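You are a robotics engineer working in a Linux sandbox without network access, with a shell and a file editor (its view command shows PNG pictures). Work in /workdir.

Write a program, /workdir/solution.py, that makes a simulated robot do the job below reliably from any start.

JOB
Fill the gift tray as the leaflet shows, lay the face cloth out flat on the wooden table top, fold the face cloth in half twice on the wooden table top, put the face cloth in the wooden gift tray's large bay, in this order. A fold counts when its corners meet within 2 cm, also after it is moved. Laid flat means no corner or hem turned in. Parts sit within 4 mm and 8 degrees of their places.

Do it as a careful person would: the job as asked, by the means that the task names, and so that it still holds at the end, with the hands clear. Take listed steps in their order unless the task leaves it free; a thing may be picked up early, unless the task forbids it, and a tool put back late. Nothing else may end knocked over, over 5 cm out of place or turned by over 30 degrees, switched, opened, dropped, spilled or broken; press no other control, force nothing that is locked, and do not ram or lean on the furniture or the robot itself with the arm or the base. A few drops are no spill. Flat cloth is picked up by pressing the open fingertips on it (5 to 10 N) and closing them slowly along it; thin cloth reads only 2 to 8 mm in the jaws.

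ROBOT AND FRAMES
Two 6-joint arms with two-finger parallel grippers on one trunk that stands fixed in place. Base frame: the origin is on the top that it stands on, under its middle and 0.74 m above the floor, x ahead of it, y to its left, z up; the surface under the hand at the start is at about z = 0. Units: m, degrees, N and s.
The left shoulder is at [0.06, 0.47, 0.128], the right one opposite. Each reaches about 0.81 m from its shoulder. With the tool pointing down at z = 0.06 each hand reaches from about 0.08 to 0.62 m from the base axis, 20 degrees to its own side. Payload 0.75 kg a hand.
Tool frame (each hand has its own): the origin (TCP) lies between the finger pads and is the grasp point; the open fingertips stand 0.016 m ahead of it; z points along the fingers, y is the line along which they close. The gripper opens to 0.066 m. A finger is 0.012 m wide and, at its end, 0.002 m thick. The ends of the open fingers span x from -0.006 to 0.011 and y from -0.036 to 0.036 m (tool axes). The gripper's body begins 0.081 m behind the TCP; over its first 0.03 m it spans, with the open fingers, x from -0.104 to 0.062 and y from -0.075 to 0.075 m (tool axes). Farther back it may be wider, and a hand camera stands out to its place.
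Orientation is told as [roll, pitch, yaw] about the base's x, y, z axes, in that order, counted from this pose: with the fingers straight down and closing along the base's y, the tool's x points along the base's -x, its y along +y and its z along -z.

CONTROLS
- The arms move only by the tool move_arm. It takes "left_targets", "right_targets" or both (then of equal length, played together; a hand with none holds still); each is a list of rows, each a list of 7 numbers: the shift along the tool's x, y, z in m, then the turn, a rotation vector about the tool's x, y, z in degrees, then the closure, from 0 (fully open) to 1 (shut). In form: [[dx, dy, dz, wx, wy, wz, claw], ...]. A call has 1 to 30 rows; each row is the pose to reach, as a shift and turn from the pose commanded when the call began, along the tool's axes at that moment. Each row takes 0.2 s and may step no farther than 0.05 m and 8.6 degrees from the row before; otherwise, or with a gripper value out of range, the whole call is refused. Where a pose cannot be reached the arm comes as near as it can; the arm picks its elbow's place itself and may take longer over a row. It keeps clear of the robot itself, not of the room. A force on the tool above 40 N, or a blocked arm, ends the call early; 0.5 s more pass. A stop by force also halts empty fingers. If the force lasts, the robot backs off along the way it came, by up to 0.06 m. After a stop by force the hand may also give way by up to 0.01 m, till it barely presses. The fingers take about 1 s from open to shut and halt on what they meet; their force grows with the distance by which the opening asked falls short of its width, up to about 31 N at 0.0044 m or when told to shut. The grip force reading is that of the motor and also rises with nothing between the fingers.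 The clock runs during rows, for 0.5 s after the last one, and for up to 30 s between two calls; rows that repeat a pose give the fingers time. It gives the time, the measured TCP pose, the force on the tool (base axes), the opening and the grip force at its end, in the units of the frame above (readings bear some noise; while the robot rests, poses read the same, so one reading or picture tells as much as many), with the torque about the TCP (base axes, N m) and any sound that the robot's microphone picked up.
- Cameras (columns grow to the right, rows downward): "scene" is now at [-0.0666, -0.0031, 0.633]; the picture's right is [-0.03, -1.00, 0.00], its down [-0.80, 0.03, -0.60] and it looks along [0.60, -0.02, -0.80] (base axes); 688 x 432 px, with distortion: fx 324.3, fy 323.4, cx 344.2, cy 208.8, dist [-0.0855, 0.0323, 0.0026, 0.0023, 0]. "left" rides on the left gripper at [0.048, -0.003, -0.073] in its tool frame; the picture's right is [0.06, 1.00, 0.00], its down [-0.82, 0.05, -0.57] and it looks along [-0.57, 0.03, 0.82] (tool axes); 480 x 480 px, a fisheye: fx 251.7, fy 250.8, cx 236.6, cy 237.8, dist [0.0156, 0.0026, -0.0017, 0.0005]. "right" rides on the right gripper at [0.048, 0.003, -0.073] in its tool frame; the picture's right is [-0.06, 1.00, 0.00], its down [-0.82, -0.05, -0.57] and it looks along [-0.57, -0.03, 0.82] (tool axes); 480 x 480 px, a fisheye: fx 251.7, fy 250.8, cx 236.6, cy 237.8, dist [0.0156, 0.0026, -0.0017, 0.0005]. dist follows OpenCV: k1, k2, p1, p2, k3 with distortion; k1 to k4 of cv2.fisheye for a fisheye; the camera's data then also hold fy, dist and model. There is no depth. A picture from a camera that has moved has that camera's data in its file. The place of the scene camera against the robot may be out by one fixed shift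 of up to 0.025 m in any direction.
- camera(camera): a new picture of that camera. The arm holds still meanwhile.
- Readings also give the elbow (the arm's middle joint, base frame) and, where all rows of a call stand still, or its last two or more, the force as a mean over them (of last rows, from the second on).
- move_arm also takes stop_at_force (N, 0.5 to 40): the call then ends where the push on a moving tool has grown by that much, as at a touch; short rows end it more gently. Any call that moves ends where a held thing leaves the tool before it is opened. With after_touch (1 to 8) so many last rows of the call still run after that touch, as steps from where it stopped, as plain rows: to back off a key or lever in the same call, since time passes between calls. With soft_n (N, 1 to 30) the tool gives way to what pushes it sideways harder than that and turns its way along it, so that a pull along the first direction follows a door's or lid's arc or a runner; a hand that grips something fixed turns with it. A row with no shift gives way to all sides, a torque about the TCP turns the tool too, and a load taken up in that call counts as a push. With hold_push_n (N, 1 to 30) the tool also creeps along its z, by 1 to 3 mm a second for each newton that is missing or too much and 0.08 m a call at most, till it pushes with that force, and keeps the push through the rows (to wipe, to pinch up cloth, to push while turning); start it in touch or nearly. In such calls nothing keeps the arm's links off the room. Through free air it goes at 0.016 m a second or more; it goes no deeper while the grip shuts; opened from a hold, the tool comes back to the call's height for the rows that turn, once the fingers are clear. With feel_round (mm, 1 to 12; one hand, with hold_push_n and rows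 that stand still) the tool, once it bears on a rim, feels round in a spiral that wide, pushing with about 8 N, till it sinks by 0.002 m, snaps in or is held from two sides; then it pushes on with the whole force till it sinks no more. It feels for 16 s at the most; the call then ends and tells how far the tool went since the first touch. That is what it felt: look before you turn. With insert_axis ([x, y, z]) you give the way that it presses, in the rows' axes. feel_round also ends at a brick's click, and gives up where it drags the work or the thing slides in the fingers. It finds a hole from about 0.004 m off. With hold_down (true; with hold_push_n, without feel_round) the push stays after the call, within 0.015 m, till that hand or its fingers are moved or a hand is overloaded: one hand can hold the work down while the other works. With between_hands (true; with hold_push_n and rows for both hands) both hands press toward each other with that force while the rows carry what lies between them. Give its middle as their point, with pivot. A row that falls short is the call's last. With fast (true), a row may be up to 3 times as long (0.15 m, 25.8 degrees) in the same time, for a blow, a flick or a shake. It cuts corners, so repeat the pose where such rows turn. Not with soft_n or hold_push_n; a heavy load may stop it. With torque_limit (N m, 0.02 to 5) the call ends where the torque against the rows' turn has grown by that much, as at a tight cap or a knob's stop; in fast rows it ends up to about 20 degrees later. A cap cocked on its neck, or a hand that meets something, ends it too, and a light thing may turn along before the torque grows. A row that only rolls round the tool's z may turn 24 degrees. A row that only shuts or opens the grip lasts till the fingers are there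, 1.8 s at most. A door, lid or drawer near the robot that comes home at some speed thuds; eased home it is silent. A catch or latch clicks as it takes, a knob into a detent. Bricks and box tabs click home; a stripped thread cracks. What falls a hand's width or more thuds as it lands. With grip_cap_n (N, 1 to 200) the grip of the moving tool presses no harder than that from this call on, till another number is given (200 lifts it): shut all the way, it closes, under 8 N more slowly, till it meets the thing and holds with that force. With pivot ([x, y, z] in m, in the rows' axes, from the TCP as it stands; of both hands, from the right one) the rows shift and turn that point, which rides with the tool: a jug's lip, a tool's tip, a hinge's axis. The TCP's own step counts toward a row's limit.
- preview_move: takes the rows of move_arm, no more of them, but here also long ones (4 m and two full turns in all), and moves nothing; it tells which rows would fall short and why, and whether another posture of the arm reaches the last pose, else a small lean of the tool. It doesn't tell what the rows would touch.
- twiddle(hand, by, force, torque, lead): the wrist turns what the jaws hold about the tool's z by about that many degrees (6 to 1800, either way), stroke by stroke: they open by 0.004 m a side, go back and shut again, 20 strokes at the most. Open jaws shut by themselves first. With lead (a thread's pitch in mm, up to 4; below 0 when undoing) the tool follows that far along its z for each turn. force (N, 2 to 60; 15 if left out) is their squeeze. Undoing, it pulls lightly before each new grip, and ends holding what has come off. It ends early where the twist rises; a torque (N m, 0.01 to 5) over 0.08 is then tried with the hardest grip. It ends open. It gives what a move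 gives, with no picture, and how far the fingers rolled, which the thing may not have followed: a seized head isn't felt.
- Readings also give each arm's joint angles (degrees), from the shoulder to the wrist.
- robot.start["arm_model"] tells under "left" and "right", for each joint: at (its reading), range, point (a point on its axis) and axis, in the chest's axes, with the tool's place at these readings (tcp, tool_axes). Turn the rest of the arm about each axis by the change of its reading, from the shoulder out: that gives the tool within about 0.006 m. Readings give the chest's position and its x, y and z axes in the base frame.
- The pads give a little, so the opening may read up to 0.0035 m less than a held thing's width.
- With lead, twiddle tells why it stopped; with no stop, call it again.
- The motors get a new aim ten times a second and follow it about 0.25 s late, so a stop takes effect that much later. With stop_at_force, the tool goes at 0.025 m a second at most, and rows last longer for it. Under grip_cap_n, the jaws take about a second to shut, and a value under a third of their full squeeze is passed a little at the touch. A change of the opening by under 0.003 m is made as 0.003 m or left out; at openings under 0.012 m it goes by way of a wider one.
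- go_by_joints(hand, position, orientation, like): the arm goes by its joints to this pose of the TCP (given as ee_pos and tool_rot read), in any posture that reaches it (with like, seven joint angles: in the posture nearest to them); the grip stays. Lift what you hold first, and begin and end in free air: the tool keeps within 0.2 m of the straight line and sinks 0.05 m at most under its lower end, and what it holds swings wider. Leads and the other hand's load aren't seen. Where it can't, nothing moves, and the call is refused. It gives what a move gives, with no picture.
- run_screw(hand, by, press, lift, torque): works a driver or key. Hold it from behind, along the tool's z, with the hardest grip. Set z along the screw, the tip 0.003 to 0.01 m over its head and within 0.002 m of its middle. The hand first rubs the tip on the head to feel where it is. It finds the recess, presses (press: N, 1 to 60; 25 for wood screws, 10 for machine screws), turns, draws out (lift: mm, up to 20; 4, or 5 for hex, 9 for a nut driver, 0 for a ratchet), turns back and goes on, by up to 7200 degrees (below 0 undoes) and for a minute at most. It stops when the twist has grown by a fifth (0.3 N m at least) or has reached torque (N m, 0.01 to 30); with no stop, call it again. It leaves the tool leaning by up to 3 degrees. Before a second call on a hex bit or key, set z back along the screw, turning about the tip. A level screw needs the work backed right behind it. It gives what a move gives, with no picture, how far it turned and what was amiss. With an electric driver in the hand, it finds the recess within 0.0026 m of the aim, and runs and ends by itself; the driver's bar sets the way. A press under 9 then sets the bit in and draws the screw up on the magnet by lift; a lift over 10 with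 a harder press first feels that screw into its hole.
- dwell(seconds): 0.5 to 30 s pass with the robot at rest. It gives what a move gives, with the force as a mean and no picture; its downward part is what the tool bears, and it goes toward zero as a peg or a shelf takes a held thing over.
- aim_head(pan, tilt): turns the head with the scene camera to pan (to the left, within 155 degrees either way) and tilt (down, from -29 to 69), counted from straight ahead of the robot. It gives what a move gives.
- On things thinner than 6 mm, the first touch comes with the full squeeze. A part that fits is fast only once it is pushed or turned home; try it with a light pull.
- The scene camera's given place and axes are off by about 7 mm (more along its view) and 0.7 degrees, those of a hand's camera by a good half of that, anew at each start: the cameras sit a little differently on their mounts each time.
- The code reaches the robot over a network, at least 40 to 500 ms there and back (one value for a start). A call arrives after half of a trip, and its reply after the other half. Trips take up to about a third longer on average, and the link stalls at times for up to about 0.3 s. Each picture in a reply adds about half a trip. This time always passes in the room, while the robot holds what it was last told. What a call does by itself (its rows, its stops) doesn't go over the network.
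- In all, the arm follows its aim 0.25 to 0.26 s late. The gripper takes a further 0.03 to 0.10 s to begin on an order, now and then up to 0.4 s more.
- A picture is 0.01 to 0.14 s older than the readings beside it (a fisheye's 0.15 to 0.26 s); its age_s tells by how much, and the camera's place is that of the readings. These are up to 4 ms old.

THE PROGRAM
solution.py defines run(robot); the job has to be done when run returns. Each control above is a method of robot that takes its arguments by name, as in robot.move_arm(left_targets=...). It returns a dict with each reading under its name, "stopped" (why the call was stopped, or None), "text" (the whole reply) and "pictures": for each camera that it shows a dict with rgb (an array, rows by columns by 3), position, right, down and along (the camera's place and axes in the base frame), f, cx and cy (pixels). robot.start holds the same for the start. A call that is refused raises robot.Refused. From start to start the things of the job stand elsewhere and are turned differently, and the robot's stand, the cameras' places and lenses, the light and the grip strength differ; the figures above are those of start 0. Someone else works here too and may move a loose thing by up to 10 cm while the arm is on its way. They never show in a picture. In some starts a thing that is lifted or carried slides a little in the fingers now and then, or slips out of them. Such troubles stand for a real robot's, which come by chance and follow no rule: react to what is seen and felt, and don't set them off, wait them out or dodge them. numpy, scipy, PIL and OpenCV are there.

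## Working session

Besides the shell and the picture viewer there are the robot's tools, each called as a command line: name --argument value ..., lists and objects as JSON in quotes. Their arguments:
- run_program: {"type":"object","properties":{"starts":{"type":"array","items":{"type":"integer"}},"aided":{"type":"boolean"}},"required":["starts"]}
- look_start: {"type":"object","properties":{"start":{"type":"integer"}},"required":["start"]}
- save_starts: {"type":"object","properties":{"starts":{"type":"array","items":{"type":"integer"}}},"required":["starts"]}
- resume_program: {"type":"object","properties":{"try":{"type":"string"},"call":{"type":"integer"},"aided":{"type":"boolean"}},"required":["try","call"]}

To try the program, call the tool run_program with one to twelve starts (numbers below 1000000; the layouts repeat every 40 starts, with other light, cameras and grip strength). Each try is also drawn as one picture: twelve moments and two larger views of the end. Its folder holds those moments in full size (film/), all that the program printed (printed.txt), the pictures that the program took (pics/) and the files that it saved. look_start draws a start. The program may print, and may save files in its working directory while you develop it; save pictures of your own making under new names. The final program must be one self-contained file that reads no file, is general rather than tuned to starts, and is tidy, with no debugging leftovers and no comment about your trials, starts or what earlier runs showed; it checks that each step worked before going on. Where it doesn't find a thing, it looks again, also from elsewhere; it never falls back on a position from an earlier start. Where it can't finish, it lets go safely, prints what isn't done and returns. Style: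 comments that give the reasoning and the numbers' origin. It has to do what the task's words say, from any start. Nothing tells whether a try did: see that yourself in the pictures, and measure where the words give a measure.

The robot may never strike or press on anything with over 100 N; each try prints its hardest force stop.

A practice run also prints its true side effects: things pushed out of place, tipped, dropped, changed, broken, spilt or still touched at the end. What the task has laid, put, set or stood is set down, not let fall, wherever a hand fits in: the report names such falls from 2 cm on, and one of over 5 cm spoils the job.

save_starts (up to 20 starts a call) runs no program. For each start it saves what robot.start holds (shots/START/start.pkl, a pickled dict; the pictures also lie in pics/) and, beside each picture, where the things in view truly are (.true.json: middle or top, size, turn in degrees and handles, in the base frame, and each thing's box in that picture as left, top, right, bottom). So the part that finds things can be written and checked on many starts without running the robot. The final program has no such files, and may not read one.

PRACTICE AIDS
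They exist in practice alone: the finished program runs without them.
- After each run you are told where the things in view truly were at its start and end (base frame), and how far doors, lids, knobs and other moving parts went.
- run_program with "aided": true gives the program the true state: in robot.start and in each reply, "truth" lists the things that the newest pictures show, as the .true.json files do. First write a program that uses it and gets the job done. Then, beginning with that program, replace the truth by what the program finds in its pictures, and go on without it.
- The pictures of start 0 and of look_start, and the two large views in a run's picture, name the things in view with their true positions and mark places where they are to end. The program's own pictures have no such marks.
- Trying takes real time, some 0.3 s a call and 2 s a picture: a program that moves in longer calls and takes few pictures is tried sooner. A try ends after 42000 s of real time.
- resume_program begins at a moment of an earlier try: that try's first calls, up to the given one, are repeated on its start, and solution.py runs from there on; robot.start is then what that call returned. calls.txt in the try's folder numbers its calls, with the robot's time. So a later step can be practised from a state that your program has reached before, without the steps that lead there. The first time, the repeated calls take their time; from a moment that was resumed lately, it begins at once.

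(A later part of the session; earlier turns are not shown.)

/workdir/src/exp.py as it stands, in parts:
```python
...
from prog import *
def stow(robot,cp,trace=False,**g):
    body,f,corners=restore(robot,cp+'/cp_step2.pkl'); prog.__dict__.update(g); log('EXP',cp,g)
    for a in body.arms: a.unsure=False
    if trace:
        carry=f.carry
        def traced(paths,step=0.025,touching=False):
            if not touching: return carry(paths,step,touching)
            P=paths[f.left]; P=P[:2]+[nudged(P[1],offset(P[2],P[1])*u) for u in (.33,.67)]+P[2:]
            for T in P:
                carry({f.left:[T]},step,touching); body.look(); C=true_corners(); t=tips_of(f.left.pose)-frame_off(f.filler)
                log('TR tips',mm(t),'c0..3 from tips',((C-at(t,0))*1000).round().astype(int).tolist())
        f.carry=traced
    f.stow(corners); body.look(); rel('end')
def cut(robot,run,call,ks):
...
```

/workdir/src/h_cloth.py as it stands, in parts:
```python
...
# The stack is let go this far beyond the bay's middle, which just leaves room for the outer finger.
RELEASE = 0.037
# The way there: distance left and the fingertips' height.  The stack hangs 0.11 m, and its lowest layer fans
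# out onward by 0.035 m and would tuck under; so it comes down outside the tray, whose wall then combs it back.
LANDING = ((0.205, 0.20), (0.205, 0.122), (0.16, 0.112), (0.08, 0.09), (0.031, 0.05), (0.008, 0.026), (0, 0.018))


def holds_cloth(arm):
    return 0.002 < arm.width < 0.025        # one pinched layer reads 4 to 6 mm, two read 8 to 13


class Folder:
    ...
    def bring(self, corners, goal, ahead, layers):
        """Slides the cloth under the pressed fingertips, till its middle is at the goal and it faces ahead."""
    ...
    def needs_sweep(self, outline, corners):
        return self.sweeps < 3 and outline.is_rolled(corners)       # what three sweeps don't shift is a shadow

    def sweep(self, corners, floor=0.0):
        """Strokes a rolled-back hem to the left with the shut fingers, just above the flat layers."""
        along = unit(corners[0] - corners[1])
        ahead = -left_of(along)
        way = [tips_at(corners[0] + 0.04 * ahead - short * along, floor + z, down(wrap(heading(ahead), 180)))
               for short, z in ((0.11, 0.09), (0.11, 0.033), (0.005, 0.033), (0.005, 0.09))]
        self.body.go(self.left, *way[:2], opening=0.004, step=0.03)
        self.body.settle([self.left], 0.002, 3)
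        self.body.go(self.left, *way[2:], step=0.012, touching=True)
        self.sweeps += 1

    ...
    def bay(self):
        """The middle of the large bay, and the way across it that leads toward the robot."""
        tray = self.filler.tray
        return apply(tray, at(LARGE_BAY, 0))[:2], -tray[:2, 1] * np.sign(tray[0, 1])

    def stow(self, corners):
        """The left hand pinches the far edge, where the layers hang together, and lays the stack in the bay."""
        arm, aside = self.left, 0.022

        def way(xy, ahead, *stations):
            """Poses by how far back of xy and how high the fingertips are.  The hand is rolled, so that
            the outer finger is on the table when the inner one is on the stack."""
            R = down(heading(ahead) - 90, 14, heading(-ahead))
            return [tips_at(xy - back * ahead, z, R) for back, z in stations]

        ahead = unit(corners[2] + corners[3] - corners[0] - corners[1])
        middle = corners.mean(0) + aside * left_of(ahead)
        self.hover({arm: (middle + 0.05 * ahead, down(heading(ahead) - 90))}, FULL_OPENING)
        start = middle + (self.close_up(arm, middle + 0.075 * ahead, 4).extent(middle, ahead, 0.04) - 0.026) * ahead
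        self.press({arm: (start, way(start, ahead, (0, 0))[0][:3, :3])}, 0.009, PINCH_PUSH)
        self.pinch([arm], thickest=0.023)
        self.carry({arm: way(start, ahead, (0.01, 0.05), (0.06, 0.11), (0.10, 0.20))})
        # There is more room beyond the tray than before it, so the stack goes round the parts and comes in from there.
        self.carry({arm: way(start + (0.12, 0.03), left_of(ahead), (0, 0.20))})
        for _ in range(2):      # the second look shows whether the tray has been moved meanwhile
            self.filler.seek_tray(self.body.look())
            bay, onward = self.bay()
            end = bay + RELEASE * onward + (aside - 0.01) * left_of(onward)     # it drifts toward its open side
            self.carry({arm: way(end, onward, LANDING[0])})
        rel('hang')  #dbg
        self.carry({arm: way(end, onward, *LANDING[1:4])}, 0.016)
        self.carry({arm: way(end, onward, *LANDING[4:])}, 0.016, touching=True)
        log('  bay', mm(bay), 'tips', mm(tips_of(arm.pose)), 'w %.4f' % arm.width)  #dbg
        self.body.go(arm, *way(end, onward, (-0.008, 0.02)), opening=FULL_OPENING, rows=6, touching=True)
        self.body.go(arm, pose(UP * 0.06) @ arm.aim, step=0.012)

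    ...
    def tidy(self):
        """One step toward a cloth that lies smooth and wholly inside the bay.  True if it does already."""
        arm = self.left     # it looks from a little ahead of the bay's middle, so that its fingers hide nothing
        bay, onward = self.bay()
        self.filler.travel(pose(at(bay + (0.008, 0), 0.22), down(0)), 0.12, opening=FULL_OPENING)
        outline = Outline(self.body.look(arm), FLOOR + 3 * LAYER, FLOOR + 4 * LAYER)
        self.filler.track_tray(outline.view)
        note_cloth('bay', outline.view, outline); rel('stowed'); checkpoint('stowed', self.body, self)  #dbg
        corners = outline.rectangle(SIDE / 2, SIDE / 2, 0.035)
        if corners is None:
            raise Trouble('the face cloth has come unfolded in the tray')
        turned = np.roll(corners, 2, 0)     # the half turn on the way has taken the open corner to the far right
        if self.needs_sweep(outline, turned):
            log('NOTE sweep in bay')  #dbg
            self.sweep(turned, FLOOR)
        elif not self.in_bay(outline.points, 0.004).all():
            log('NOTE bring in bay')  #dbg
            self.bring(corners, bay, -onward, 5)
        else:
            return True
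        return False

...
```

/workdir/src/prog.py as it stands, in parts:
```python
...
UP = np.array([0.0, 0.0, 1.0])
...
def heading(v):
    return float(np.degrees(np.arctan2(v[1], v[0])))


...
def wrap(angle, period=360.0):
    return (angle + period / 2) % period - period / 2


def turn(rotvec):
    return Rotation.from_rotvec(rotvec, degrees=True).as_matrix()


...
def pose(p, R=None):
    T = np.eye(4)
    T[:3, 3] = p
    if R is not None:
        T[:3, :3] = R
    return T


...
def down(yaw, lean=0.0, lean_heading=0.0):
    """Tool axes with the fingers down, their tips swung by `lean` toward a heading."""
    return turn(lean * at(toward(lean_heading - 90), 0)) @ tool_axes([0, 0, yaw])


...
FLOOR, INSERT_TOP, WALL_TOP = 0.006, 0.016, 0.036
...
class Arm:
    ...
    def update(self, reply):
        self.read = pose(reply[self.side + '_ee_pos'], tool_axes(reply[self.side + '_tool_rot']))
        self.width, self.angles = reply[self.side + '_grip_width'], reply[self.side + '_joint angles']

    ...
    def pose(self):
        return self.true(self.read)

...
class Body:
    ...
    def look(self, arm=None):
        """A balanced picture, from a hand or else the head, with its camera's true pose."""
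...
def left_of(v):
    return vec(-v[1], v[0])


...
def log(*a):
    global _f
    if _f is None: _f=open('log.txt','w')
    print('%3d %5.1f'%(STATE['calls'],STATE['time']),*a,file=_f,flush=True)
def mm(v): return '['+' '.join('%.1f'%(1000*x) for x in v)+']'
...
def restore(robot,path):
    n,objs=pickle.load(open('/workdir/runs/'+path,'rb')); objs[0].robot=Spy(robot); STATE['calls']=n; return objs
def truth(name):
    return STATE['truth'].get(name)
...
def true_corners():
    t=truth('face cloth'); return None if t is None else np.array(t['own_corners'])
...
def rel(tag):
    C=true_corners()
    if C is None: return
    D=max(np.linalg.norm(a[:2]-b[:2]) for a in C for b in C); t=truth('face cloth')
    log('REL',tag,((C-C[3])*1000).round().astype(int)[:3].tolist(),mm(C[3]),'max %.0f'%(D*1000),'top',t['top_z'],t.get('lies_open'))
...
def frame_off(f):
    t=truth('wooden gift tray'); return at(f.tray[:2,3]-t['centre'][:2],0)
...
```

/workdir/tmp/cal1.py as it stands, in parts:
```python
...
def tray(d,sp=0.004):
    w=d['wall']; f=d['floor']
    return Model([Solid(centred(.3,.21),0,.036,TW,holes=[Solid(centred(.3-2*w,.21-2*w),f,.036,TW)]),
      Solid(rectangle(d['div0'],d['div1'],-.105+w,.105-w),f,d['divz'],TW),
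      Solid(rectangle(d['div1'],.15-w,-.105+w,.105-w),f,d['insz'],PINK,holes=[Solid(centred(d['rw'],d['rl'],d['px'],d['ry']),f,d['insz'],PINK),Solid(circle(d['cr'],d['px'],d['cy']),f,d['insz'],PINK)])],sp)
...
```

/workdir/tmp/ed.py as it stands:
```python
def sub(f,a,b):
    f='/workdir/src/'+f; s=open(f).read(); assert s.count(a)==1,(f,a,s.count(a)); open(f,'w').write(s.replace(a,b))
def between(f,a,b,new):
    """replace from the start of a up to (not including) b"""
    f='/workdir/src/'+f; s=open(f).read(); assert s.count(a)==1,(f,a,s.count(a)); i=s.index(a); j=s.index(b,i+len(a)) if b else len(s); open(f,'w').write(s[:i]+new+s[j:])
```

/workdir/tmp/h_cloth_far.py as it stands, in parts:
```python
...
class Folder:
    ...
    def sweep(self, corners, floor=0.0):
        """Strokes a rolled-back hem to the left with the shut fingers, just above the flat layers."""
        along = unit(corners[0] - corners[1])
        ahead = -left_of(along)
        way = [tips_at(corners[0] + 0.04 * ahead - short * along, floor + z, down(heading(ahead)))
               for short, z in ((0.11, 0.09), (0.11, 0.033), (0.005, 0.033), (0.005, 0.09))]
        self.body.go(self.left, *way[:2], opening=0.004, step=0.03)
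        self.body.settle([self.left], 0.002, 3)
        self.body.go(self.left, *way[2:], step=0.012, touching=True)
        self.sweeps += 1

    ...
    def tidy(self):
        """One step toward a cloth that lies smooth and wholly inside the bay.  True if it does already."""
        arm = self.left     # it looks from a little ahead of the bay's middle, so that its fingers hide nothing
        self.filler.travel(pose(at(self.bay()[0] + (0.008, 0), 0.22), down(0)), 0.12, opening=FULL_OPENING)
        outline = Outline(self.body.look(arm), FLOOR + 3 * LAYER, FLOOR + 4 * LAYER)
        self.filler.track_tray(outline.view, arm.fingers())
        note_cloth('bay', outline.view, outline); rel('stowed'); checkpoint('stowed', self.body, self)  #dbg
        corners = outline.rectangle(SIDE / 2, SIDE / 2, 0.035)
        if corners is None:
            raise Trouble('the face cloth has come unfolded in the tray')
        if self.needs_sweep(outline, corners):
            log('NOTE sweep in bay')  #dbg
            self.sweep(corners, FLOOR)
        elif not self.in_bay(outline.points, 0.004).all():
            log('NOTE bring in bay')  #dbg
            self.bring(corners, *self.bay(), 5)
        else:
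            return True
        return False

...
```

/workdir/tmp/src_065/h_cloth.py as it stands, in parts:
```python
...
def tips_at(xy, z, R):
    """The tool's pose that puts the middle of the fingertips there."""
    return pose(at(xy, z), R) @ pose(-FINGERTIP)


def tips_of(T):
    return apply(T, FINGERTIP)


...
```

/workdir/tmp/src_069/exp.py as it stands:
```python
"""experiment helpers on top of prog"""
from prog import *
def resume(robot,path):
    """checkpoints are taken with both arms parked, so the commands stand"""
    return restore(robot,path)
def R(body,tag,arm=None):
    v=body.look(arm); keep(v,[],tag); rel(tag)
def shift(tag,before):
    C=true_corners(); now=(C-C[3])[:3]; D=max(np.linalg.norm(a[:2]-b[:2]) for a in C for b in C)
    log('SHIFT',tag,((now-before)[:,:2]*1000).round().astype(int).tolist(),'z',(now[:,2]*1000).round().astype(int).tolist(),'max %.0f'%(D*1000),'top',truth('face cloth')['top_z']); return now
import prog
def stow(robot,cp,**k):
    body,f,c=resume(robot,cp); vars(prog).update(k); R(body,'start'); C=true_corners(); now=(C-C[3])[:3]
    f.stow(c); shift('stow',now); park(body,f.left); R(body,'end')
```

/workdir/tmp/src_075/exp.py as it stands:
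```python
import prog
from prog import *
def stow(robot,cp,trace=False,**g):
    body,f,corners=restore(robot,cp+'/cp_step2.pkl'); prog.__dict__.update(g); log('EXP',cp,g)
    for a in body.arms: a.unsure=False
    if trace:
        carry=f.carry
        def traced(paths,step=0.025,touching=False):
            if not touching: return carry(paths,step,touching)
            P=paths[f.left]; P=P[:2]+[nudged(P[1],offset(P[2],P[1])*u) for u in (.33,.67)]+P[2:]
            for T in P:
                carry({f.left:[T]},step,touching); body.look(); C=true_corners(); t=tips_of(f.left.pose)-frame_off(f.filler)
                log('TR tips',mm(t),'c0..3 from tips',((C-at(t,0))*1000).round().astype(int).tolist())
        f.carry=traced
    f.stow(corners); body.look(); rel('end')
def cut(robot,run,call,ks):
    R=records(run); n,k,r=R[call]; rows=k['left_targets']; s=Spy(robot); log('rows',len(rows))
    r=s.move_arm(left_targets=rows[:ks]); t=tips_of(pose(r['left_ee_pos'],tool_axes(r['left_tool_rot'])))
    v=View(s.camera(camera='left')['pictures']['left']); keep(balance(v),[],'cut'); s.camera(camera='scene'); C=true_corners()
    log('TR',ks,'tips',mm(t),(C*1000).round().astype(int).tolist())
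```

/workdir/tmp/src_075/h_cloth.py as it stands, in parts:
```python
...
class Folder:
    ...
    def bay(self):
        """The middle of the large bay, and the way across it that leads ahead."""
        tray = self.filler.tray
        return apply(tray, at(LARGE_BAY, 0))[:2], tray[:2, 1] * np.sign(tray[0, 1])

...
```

View /workdir/tmp/m.png

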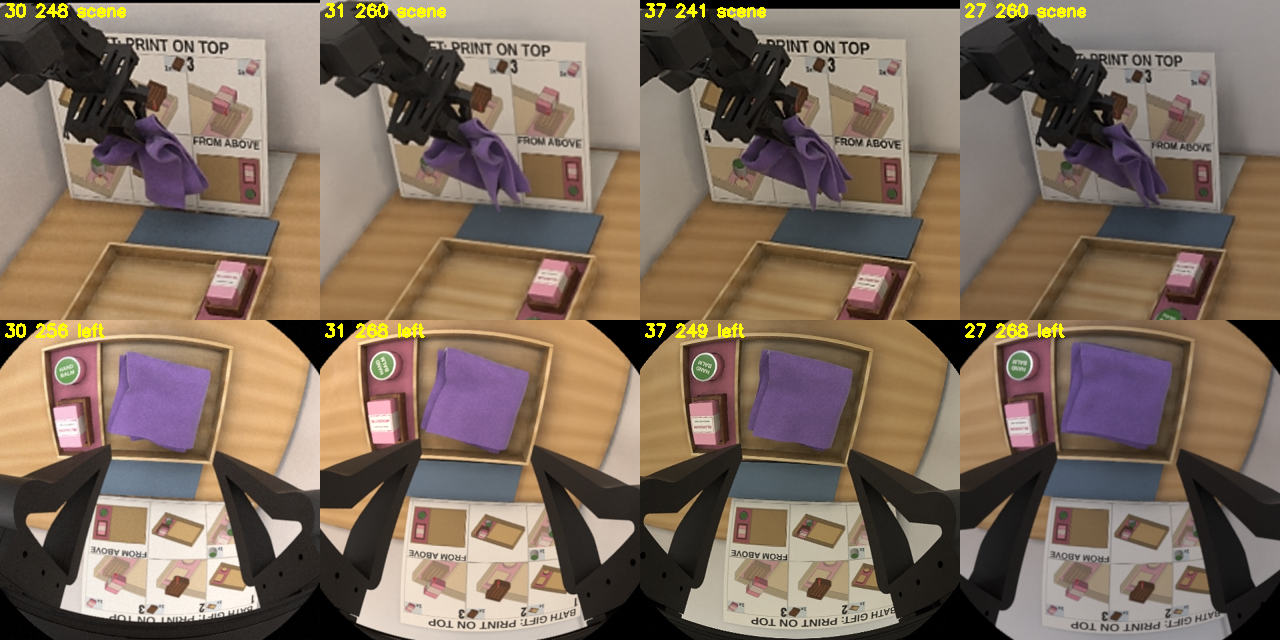

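```bash
cd /workdir/tmp && python3 - <<'E'
from ed import *
sub('h_cloth.py',"arm, aside = self.left, 0.022","arm, aside = self.left, ASIDE")
sub('h_cloth.py',"RELEASE = 0.037\n","RELEASE = 0.037\nASIDE = 0.022\n")
s=open('../src/exp.py').read()
s=s.replace("    f.stow(corners); body.look(); rel('end')","""    else:
        carry=f.carry
        def traced(paths,step=0.025,touching=False):
            carry(paths,step,touching); body.look(); C=true_corners(); T=f.left.pose; t=tips_of(T)-frame_off(f.filler); M=turn(UP*heading(T[:2,1]))
            log('TR tips',mm(t),'c0..3',((C-t)@M*1000).round().astype(int).tolist())
        f.carry=traced
    body.look(); C0=true_corners(); f.stow(corners); body.look(); rel('end'); C=true_corners(); sg=np.sign(f.left.pose[0,1])
    log('TR shift',(((C-C[3])*sg-(C0-C0[3]))[:3,:2]*1000).round().astype(int).tolist(),'middle',mm(np.array(truth('face cloth')['centre'])[:2]+frame_off(f.filler)[:2]-f.bay()[0]))""")
open('../src/exp.py','w').write(s)
E
cd .. && python3 build.py dev tmp/main_q.py && cat > tmp/queue.txt <<'E'
stow(robot,'081_start30',ASIDE=0.022)
stow(robot,'081_start30',ASIDE=0.045)
E
grep -H "CHECKPOINT step2" runs/081*/log.txt | tr '\n' ' '; cat > tmp/l.sh <<'E'
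for d in $(ls -d /workdir/runs/* | tail -$1); do grep -h "EXP s\|TR\|REL end\|GAVE\|pinched" $d/log.txt | cut -c11-; done
E
```

```text
runs/081_start25/log.txt:440 910.7 CHECKPOINT step2 runs/081_start25/log.txt:448 930.5 CHECKPOINT step2 runs/081_start25/log.txt:456 950.4 CHECKPOINT step2 runs/081_start25/log.txt:464 970.0 CHECKPOINT step2 runs/081_start27/log.txt:242 357.6 CHECKPOINT step2 runs/081_start29/log.txt:263 364.7 CHECKPOINT step2 runs/081_start30/log.txt:231 343.3 CHECKPOINT step2 runs/081_start31/log.txt:247 350.0 CHECKPOINT step2 runs/081_start33/log.txt:267 397.6 CHECKPOINT step2 runs/081_start34/log.txt:242 302.6 CHECKPOINT step2 runs/081_start36/log.txt:238 360.2 CHECKPOINT step2 runs/081_start37/log.txt:226 385.1 CHECKPOINT step2 runs/081_start38/log.txt:218 320.1 CHECKPOINT step2 
```

resume_program --try "081_start30" --call 231 --aided true

```text
start 30: the program ran to its end; ended at 388 s after 29 calls; force stops 0; side effects: none; picture: runs/082_start30/film.png
truly, at the start (base frame, m): wooden gift tray middle [0.316, 0.44, 0.018], turned -90.0 degrees; slatted soap dish middle [0.486, 0.535, 0.024], turned -90.0 degrees; blossom bath soap middle [0.486, 0.445, 0.021], turned -90.0 degrees; hand balm tin middle [0.478, 0.381, 0.025], turned 85.0 degrees; face cloth middle [0.398, -0.354, 0.007], its own corners [[0.372, -0.4, 0.008], [0.506, -0.533, 0.024], [0.323, -0.306, 0.008], [0.328, -0.166, 0.003]], 62% lying open; wooden table top top [0.346, 0.12, 0.0], turned -90.0 degrees; wooden gift tray's large bay top [0.316, 0.487, 0.006], turned -90.0 degrees; gift board middle [0.486, 0.45, 0.004], turned -90.0 degrees
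truly, at the end (base frame, m): wooden gift tray middle [0.319, 0.44, 0.018], turned -90.0 degrees; slatted soap dish middle [0.356, 0.341, 0.022], turned -89.0 degrees; blossom bath soap middle [0.355, 0.34, 0.045], turned -89.0 degrees; hand balm tin middle [0.264, 0.34, 0.023], turned 98.0 degrees; face cloth middle [0.324, 0.486, 0.019], its own corners [[0.38, 0.411, 0.032], [0.383, 0.399, 0.019], [0.378, 0.398, 0.014], [0.389, 0.42, 0.009]], 27% lying open; wooden table top top [0.346, 0.12, 0.0], turned -90.0 degrees; wooden gift tray's large bay top [0.319, 0.487, 0.006], turned -90.0 degrees; gift board middle [0.486, 0.45, 0.004], turned -90.0 degrees; microwave door middle [0.346, -0.804, 0.311], turned to 0.0 degrees (shut 0.0, open 100.0); bath gift leaflet middle [0.643, 0.546, 0.133], turned -91.0 degrees; top left sink unit drawer middle [0.375, -0.891, 0.047], slid to 0.0 (shut 0.0, open 0.475)
truly, parts that move: microwave door turns from 0 (shut) to 100 (open) degrees: 0 at the start, 0 to 0 on the way, 0 at the end; top left sink unit drawer slides from 0 (shut) to 475 (open) mm: 0 at the start, 0 to 0 on the way, 0 at the end
```

resume_program --try "081_start30" --call 231 --aided true

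```text
start 30: the program ran to its end; ended at 389 s after 29 calls; force stops 0; side effects: none; picture: runs/083_start30/film.png
truly, at the start (base frame, m): wooden gift tray middle [0.316, 0.44, 0.018], turned -90.0 degrees; slatted soap dish middle [0.486, 0.535, 0.024], turned -90.0 degrees; blossom bath soap middle [0.486, 0.445, 0.021], turned -90.0 degrees; hand balm tin middle [0.478, 0.381, 0.025], turned 85.0 degrees; face cloth middle [0.398, -0.354, 0.007], its own corners [[0.372, -0.4, 0.008], [0.506, -0.533, 0.024], [0.323, -0.306, 0.008], [0.328, -0.166, 0.003]], 62% lying open; wooden table top top [0.346, 0.12, 0.0], turned -90.0 degrees; wooden gift tray's large bay top [0.316, 0.487, 0.006], turned -90.0 degrees; gift board middle [0.486, 0.45, 0.004], turned -90.0 degrees
truly, at the end (base frame, m): wooden gift tray middle [0.319, 0.44, 0.018], turned -90.0 degrees; slatted soap dish middle [0.356, 0.341, 0.022], turned -89.0 degrees; blossom bath soap middle [0.355, 0.34, 0.045], turned -89.0 degrees; hand balm tin middle [0.264, 0.34, 0.023], turned 98.0 degrees; face cloth middle [0.332, 0.477, 0.022], its own corners [[0.372, 0.395, 0.03], [0.381, 0.391, 0.023], [0.382, 0.393, 0.017], [0.387, 0.395, 0.009]], 25% lying open; wooden table top top [0.346, 0.12, 0.0], turned -90.0 degrees; wooden gift tray's large bay top [0.319, 0.487, 0.006], turned -90.0 degrees; gift board middle [0.486, 0.45, 0.004], turned -90.0 degrees; microwave door middle [0.346, -0.804, 0.311], turned to 0.0 degrees (shut 0.0, open 100.0); bath gift leaflet middle [0.643, 0.546, 0.133], turned -91.0 degrees; top left sink unit drawer middle [0.375, -0.891, 0.047], slid to 0.0 (shut 0.0, open 0.475)
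truly, parts that move: microwave door turns from 0 (shut) to 100 (open) degrees: 0 at the start, 0 to 0 on the way, 0 at the end; top left sink unit drawer slides from 0 (shut) to 475 (open) mm: 0 at the start, 0 to 0 on the way, 0 at the end
```

```bash
cd /workdir && sh tmp/l.sh 2
```

```text
EXP stow(robot,'081_start30',ASIDE=0.022)
pinched left w 0.0222 [269.2 20.3 8.7] 9.4
TR tips [178.9 26.3 198.7] c0..3 [[-25, 52, -88], [-15, 57, -98], [8, 49, -102], [28, 32, -108]]
TR tips [400.9 56.1 210.9] c0..3 [[-27, 60, -83], [-16, 64, -95], [2, 58, -100], [25, 34, -111]]
TR tips [486.3 475.4 204.4] c0..3 [[-27, 68, -77], [-17, 74, -91], [2, 67, -95], [24, 42, -110]]
TR tips [487.2 476.4 199.6] c0..3 [[-27, 68, -78], [-16, 73, -92], [1, 67, -97], [25, 42, -111]]
TR tips [365.5 474.4 94.7] c0..3 [[-68, 70, -41], [-72, 76, -54], [-70, 70, -58], [-81, 45, -69]]
TR tips [285.9 476.4 21.5] c0..3 [[-84, 67, 12], [-88, 78, -4], [-82, 80, -8], [-94, 57, -13]]
REL end [[-9, -9, 23], [-6, -21, 10], [-11, -22, 5]] [389.0 420.0 9.0] max 25 top 0.049 0.27
TR shift [[14, 8], [15, 8], [15, 13]] middle [5.4 -1.0]
EXP stow(robot,'081_start30',ASIDE=0.045)
pinched left w 0.0195 [272.3 44.5 9.1] 12.3
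TR tips [177.3 49.3 199.5] c0..3 [[-23, 41, -79], [7, 34, -94], [14, 31, -98], [25, 24, -107]]
TR tips [398.6 79.7 209.4] c0..3 [[-18, 57, -71], [5, 50, -89], [14, 47, -94], [27, 40, -104]]
TR tips [486.9 453.7 203.8] c0..3 [[-19, 60, -69], [1, 57, -88], [12, 54, -93], [23, 47, -105]]
TR tips [488.4 454.2 202.6] c0..3 [[-16, 60, -69], [4, 58, -88], [20, 52, -92], [32, 47, -104]]
TR tips [363.4 452.4 92.9] c0..3 [[-57, 60, -35], [-64, 67, -42], [-62, 65, -48], [-69, 66, -55]]
TR tips [285.6 452.5 21.2] c0..3 [[-78, 58, 9], [-85, 62, 2], [-88, 61, -4], [-93, 60, -12]]
REL end [[-15, 0, 21], [-6, -4, 14], [-5, -2, 8]] [387.0 395.0 9.0] max 15 top 0.059 0.25
TR shift [[20, -1], [15, -9], [9, -7]] middle [13.4 -10.0]
```

```bash
cd /workdir/tmp && cp ../src/h_cloth.py h_cloth_far.py && python3 - <<'E'
from ed import *
between('h_cloth.py',"LANDING = (","\n\n\ndef holds_cloth","""LANDING = ((0.155, 0.09, 0.20), (0.155, 0.09, 0.124), (0.125, 0.01, 0.11), (0.08, -0.025, 0.09), (0.031, -0.01, 0.05),
           (0.008, 0, 0.026), (0, 0, 0.018))""")
sub('h_cloth.py',"tips_at(xy - back * ahead, z, R) for back, z in stations]","tips_at(xy - back * ahead + left * left_of(ahead), z, R) for back, left, z in stations]")
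sub('h_cloth.py',"way(start, ahead, (0, 0))","way(start, ahead, (0, 0, 0))")
sub('h_cloth.py',"(0.01, 0.05), (0.06, 0.11), (0.10, 0.20))","(0.01, 0, 0.05), (0.06, 0, 0.11), (0.10, 0, 0.20))")
between('h_cloth.py',"        # There is more room beyond","        for _ in range(2):      # the second look","")
sub('h_cloth.py',"(-0.008, 0.02))","(-0.008, 0, 0.02))")
sub('h_cloth.py','''and the way across it that leads toward the robot."""''','''and the way across it that leads ahead."""''')
sub('h_cloth.py',"-tray[:2, 1] * np.sign(tray[0, 1])","tray[:2, 1] * np.sign(tray[0, 1])")
sub('h_cloth.py',"floor + z, down(wrap(heading(ahead), 180)))","floor + z, down(heading(ahead)))")
sub('h_cloth.py',"""        turned = np.roll(corners, 2, 0)     # the half turn on the way has taken the open corner to the far right
        if self.needs_sweep(outline, turned):
            log('NOTE sweep in bay')  #dbg
            self.sweep(turned, FLOOR)
""","""        if self.needs_sweep(outline, corners):
            log('NOTE sweep in bay')  #dbg
            self.sweep(corners, FLOOR)
""")
sub('h_cloth.py',"self.bring(corners, bay, -onward, 5)","self.bring(corners, bay, onward, 5)")
s=open('../src/exp.py').read()
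i=s.index('def stow'); j=s.index('def cut')
s=s[:i]+'''def stow(robot,cp,trace=False,**g):
    body,f,corners=restore(robot,cp+'/cp_step2.pkl'); prog.__dict__.update(g)
    for a in body.arms: a.unsure=False
    carry=f.carry
    def traced(paths,step=0.025,touching=False):
        for P in ([[T] for T in paths[f.left]] if trace and step<0.02 else [paths[f.left]]):
            carry({f.left:P},step,touching); body.look(); C=true_corners(); T=f.left.pose; t=tips_of(T)-frame_off(f.filler); M=turn(UP*heading(T[:2,1]))
            log('TR tips',mm(t),'c0..3',((C-t)@M*1000).round().astype(int).tolist())
    f.carry=traced
    body.look(); C0=true_corners(); f.stow(corners); body.look(); rel('end'); C=true_corners(); sg=np.sign(f.left.pose[0,1])
    log('TR shift',(((C-C[3])*sg-(C0-C0[3]))[:3,:2]*1000).round().astype(int).tolist(),'middle',mm(np.array(truth('face cloth')['centre'])[:2]+frame_off(f.filler)[:2]-f.bay()[0]))
'''
open('../src/exp.py','w').write(s)
E
cd .. && python3 build.py dev tmp/main_q.py && cat > tmp/queue.txt <<'E'
stow(robot,'081_start30',True)
stow(robot,'070_start21')
E
```

```text
(no output)
```

resume_program --try "081_start30" --call 231 --aided true

```text
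start 30: the program ran to its end; ended at 392 s after 36 calls; force stops 0; side effects: none; picture: runs/084_start30/film.png
truly, at the start (base frame, m): wooden gift tray middle [0.316, 0.44, 0.018], turned -90.0 degrees; slatted soap dish middle [0.486, 0.535, 0.024], turned -90.0 degrees; blossom bath soap middle [0.486, 0.445, 0.021], turned -90.0 degrees; hand balm tin middle [0.478, 0.381, 0.025], turned 85.0 degrees; face cloth middle [0.398, -0.354, 0.007], its own corners [[0.372, -0.4, 0.008], [0.506, -0.533, 0.024], [0.323, -0.306, 0.008], [0.328, -0.166, 0.003]], 62% lying open; wooden table top top [0.346, 0.12, 0.0], turned -90.0 degrees; wooden gift tray's large bay top [0.316, 0.487, 0.006], turned -90.0 degrees; gift board middle [0.486, 0.45, 0.004], turned -90.0 degrees
truly, at the end (base frame, m): wooden gift tray middle [0.319, 0.44, 0.018], turned -90.0 degrees; slatted soap dish middle [0.356, 0.341, 0.022], turned -89.0 degrees; blossom bath soap middle [0.355, 0.34, 0.045], turned -89.0 degrees; hand balm tin middle [0.264, 0.34, 0.023], turned 98.0 degrees; face cloth middle [0.314, 0.478, 0.019], its own corners [[0.241, 0.543, 0.03], [0.233, 0.545, 0.02], [0.238, 0.543, 0.015], [0.233, 0.534, 0.009]], 26% lying open; wooden table top top [0.346, 0.12, 0.0], turned -90.0 degrees; wooden gift tray's large bay top [0.319, 0.487, 0.006], turned -90.0 degrees; gift board middle [0.486, 0.45, 0.004], turned -90.0 degrees; bath gift leaflet middle [0.643, 0.546, 0.133], turned -91.0 degrees; microwave door middle [0.346, -0.804, 0.311], turned to 0.0 degrees (shut 0.0, open 100.0); top left sink unit drawer middle [0.375, -0.891, 0.047], slid to 0.0 (shut 0.0, open 0.475)
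truly, parts that move: microwave door turns from 0 (shut) to 100 (open) degrees: 0 at the start, 0 to 0 on the way, 0 at the end; top left sink unit drawer slides from 0 (shut) to 475 (open) mm: 0 at the start, 0 to 0 on the way, 0 at the end
```

resume_program --try "070_start21" --call 220 --aided true

```text
start 21: the program ran to its end; ended at 383 s after 27 calls; force stops 0; side effects: none; picture: runs/085_start21/film.png
truly, at the start (base frame, m): wooden gift tray middle [0.312, 0.37, 0.018], turned -91.0 degrees; slatted soap dish middle [0.486, 0.485, 0.024], turned -90.0 degrees; blossom bath soap middle [0.486, 0.395, 0.021], turned -90.0 degrees; hand balm tin middle [0.473, 0.274, 0.025], turned -45.0 degrees; face cloth middle [0.463, -0.382, 0.007], its own corners [[0.467, -0.433, 0.008], [0.652, -0.47, 0.024], [0.374, -0.383, 0.008], [0.3, -0.264, 0.003]], 62% lying open; wooden table top top [0.346, 0.07, 0.0], turned -90.0 degrees; wooden gift tray's large bay top [0.313, 0.417, 0.006], turned -91.0 degrees; gift board middle [0.486, 0.4, 0.004], turned -90.0 degrees; bath gift leaflet middle [0.636, 0.5, 0.133], turned -90.0 degrees
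truly, at the end (base frame, m): wooden gift tray middle [0.313, 0.37, 0.018], turned -92.0 degrees; slatted soap dish middle [0.345, 0.269, 0.022], turned -92.0 degrees; blossom bath soap middle [0.346, 0.268, 0.045], turned -92.0 degrees; hand balm tin middle [0.254, 0.272, 0.023], turned -27.0 degrees; face cloth middle [0.313, 0.408, 0.019], its own corners [[0.245, 0.475, 0.028], [0.236, 0.484, 0.02], [0.238, 0.479, 0.014], [0.246, 0.469, 0.009]], 27% lying open; wooden table top top [0.346, 0.07, 0.0], turned -90.0 degrees; wooden gift tray's large bay top [0.314, 0.417, 0.006], turned -92.0 degrees; gift board middle [0.486, 0.4, 0.004], turned -90.0 degrees; bath gift leaflet middle [0.636, 0.5, 0.133], turned -90.0 degrees; microwave door middle [0.346, -0.854, 0.311], turned to 0.0 degrees (shut 0.0, open 100.0)
truly, parts that move: microwave door turns from 0 (shut) to 100 (open) degrees: 0 at the start, 0 to 0 on the way, 0 at the end
```

```bash
cd /workdir && sh tmp/l.sh 2
```

```text
EXP stow(robot,'081_start30',True)
pinched left w 0.0230 [272.3 19.2 8.1] 10.0
TR tips [180.3 25.8 198.8] c0..3 [[-40, 55, -81], [-23, 64, -92], [-13, 63, -94], [12, 54, -108]]
TR tips [199.5 588.2 209.4] c0..3 [[-25, 59, -84], [-10, 63, -96], [0, 61, -97], [21, 51, -107]]
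TR tips [202.5 590.7 204.3] c0..3 [[-25, 58, -85], [-10, 61, -97], [0, 59, -98], [21, 49, -108]]
TR tips [201.1 586.7 124.8] c0..3 [[-22, 57, -87], [-8, 59, -99], [5, 57, -99], [24, 45, -110]]
TR tips [230.2 507.8 108.4] c0..3 [[-47, 57, -78], [-41, 60, -91], [-35, 58, -93], [-23, 52, -105]]
TR tips [274.6 472.4 86.7] c0..3 [[-66, 69, -29], [-70, 73, -36], [-66, 69, -42], [-73, 64, -54]]
TR tips [325.2 488.0 46.9] c0..3 [[-93, 53, -16], [-92, 58, -28], [-85, 56, -32], [-91, 48, -38]]
TR tips [349.0 497.5 23.9] c0..3 [[-98, 49, 7], [-101, 53, -4], [-95, 52, -9], [-101, 43, -15]]
TR tips [356.0 497.5 18.3] c0..3 [[-94, 53, 14], [-103, 55, 2], [-99, 53, -3], [-104, 44, -9]]
REL end [[8, 9, 21], [0, 11, 11], [5, 9, 6]] [233.0 534.0 9.0] max 12 top 0.046 0.26
TR shift [[13, 8], [9, -2], [9, 0]] middle [-4.6 -9.0]
EXP stow(robot,'070_start21')
pinched left w 0.0185 [273.8 18.6 8.3] 12.6
TR tips [173.4 21.5 202.6] c0..3 [[-21, 52, -88], [-11, 58, -100], [8, 48, -104], [25, 26, -109]]
TR tips [193.4 521.8 204.3] c0..3 [[-16, 53, -87], [-6, 59, -99], [12, 49, -103], [29, 28, -108]]
TR tips [197.9 521.8 200.2] c0..3 [[-21, 53, -87], [-12, 59, -99], [7, 49, -103], [26, 28, -109]]
TR tips [272.4 402.7 94.0] c0..3 [[-56, 68, -40], [-56, 76, -47], [-57, 68, -52], [-61, 56, -55]]
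TR tips [352.0 427.3 17.9] c0..3 [[-92, 50, 12], [-104, 58, 2], [-101, 53, -4], [-94, 42, -9]]
REL end [[-1, 6, 19], [-10, 15, 11], [-8, 10, 5]] [246.0 469.0 9.0] max 18 top 0.05 0.27
TR shift [[-1, 2], [-4, 0], [-3, 2]] middle [-1.0 -9.0]
```

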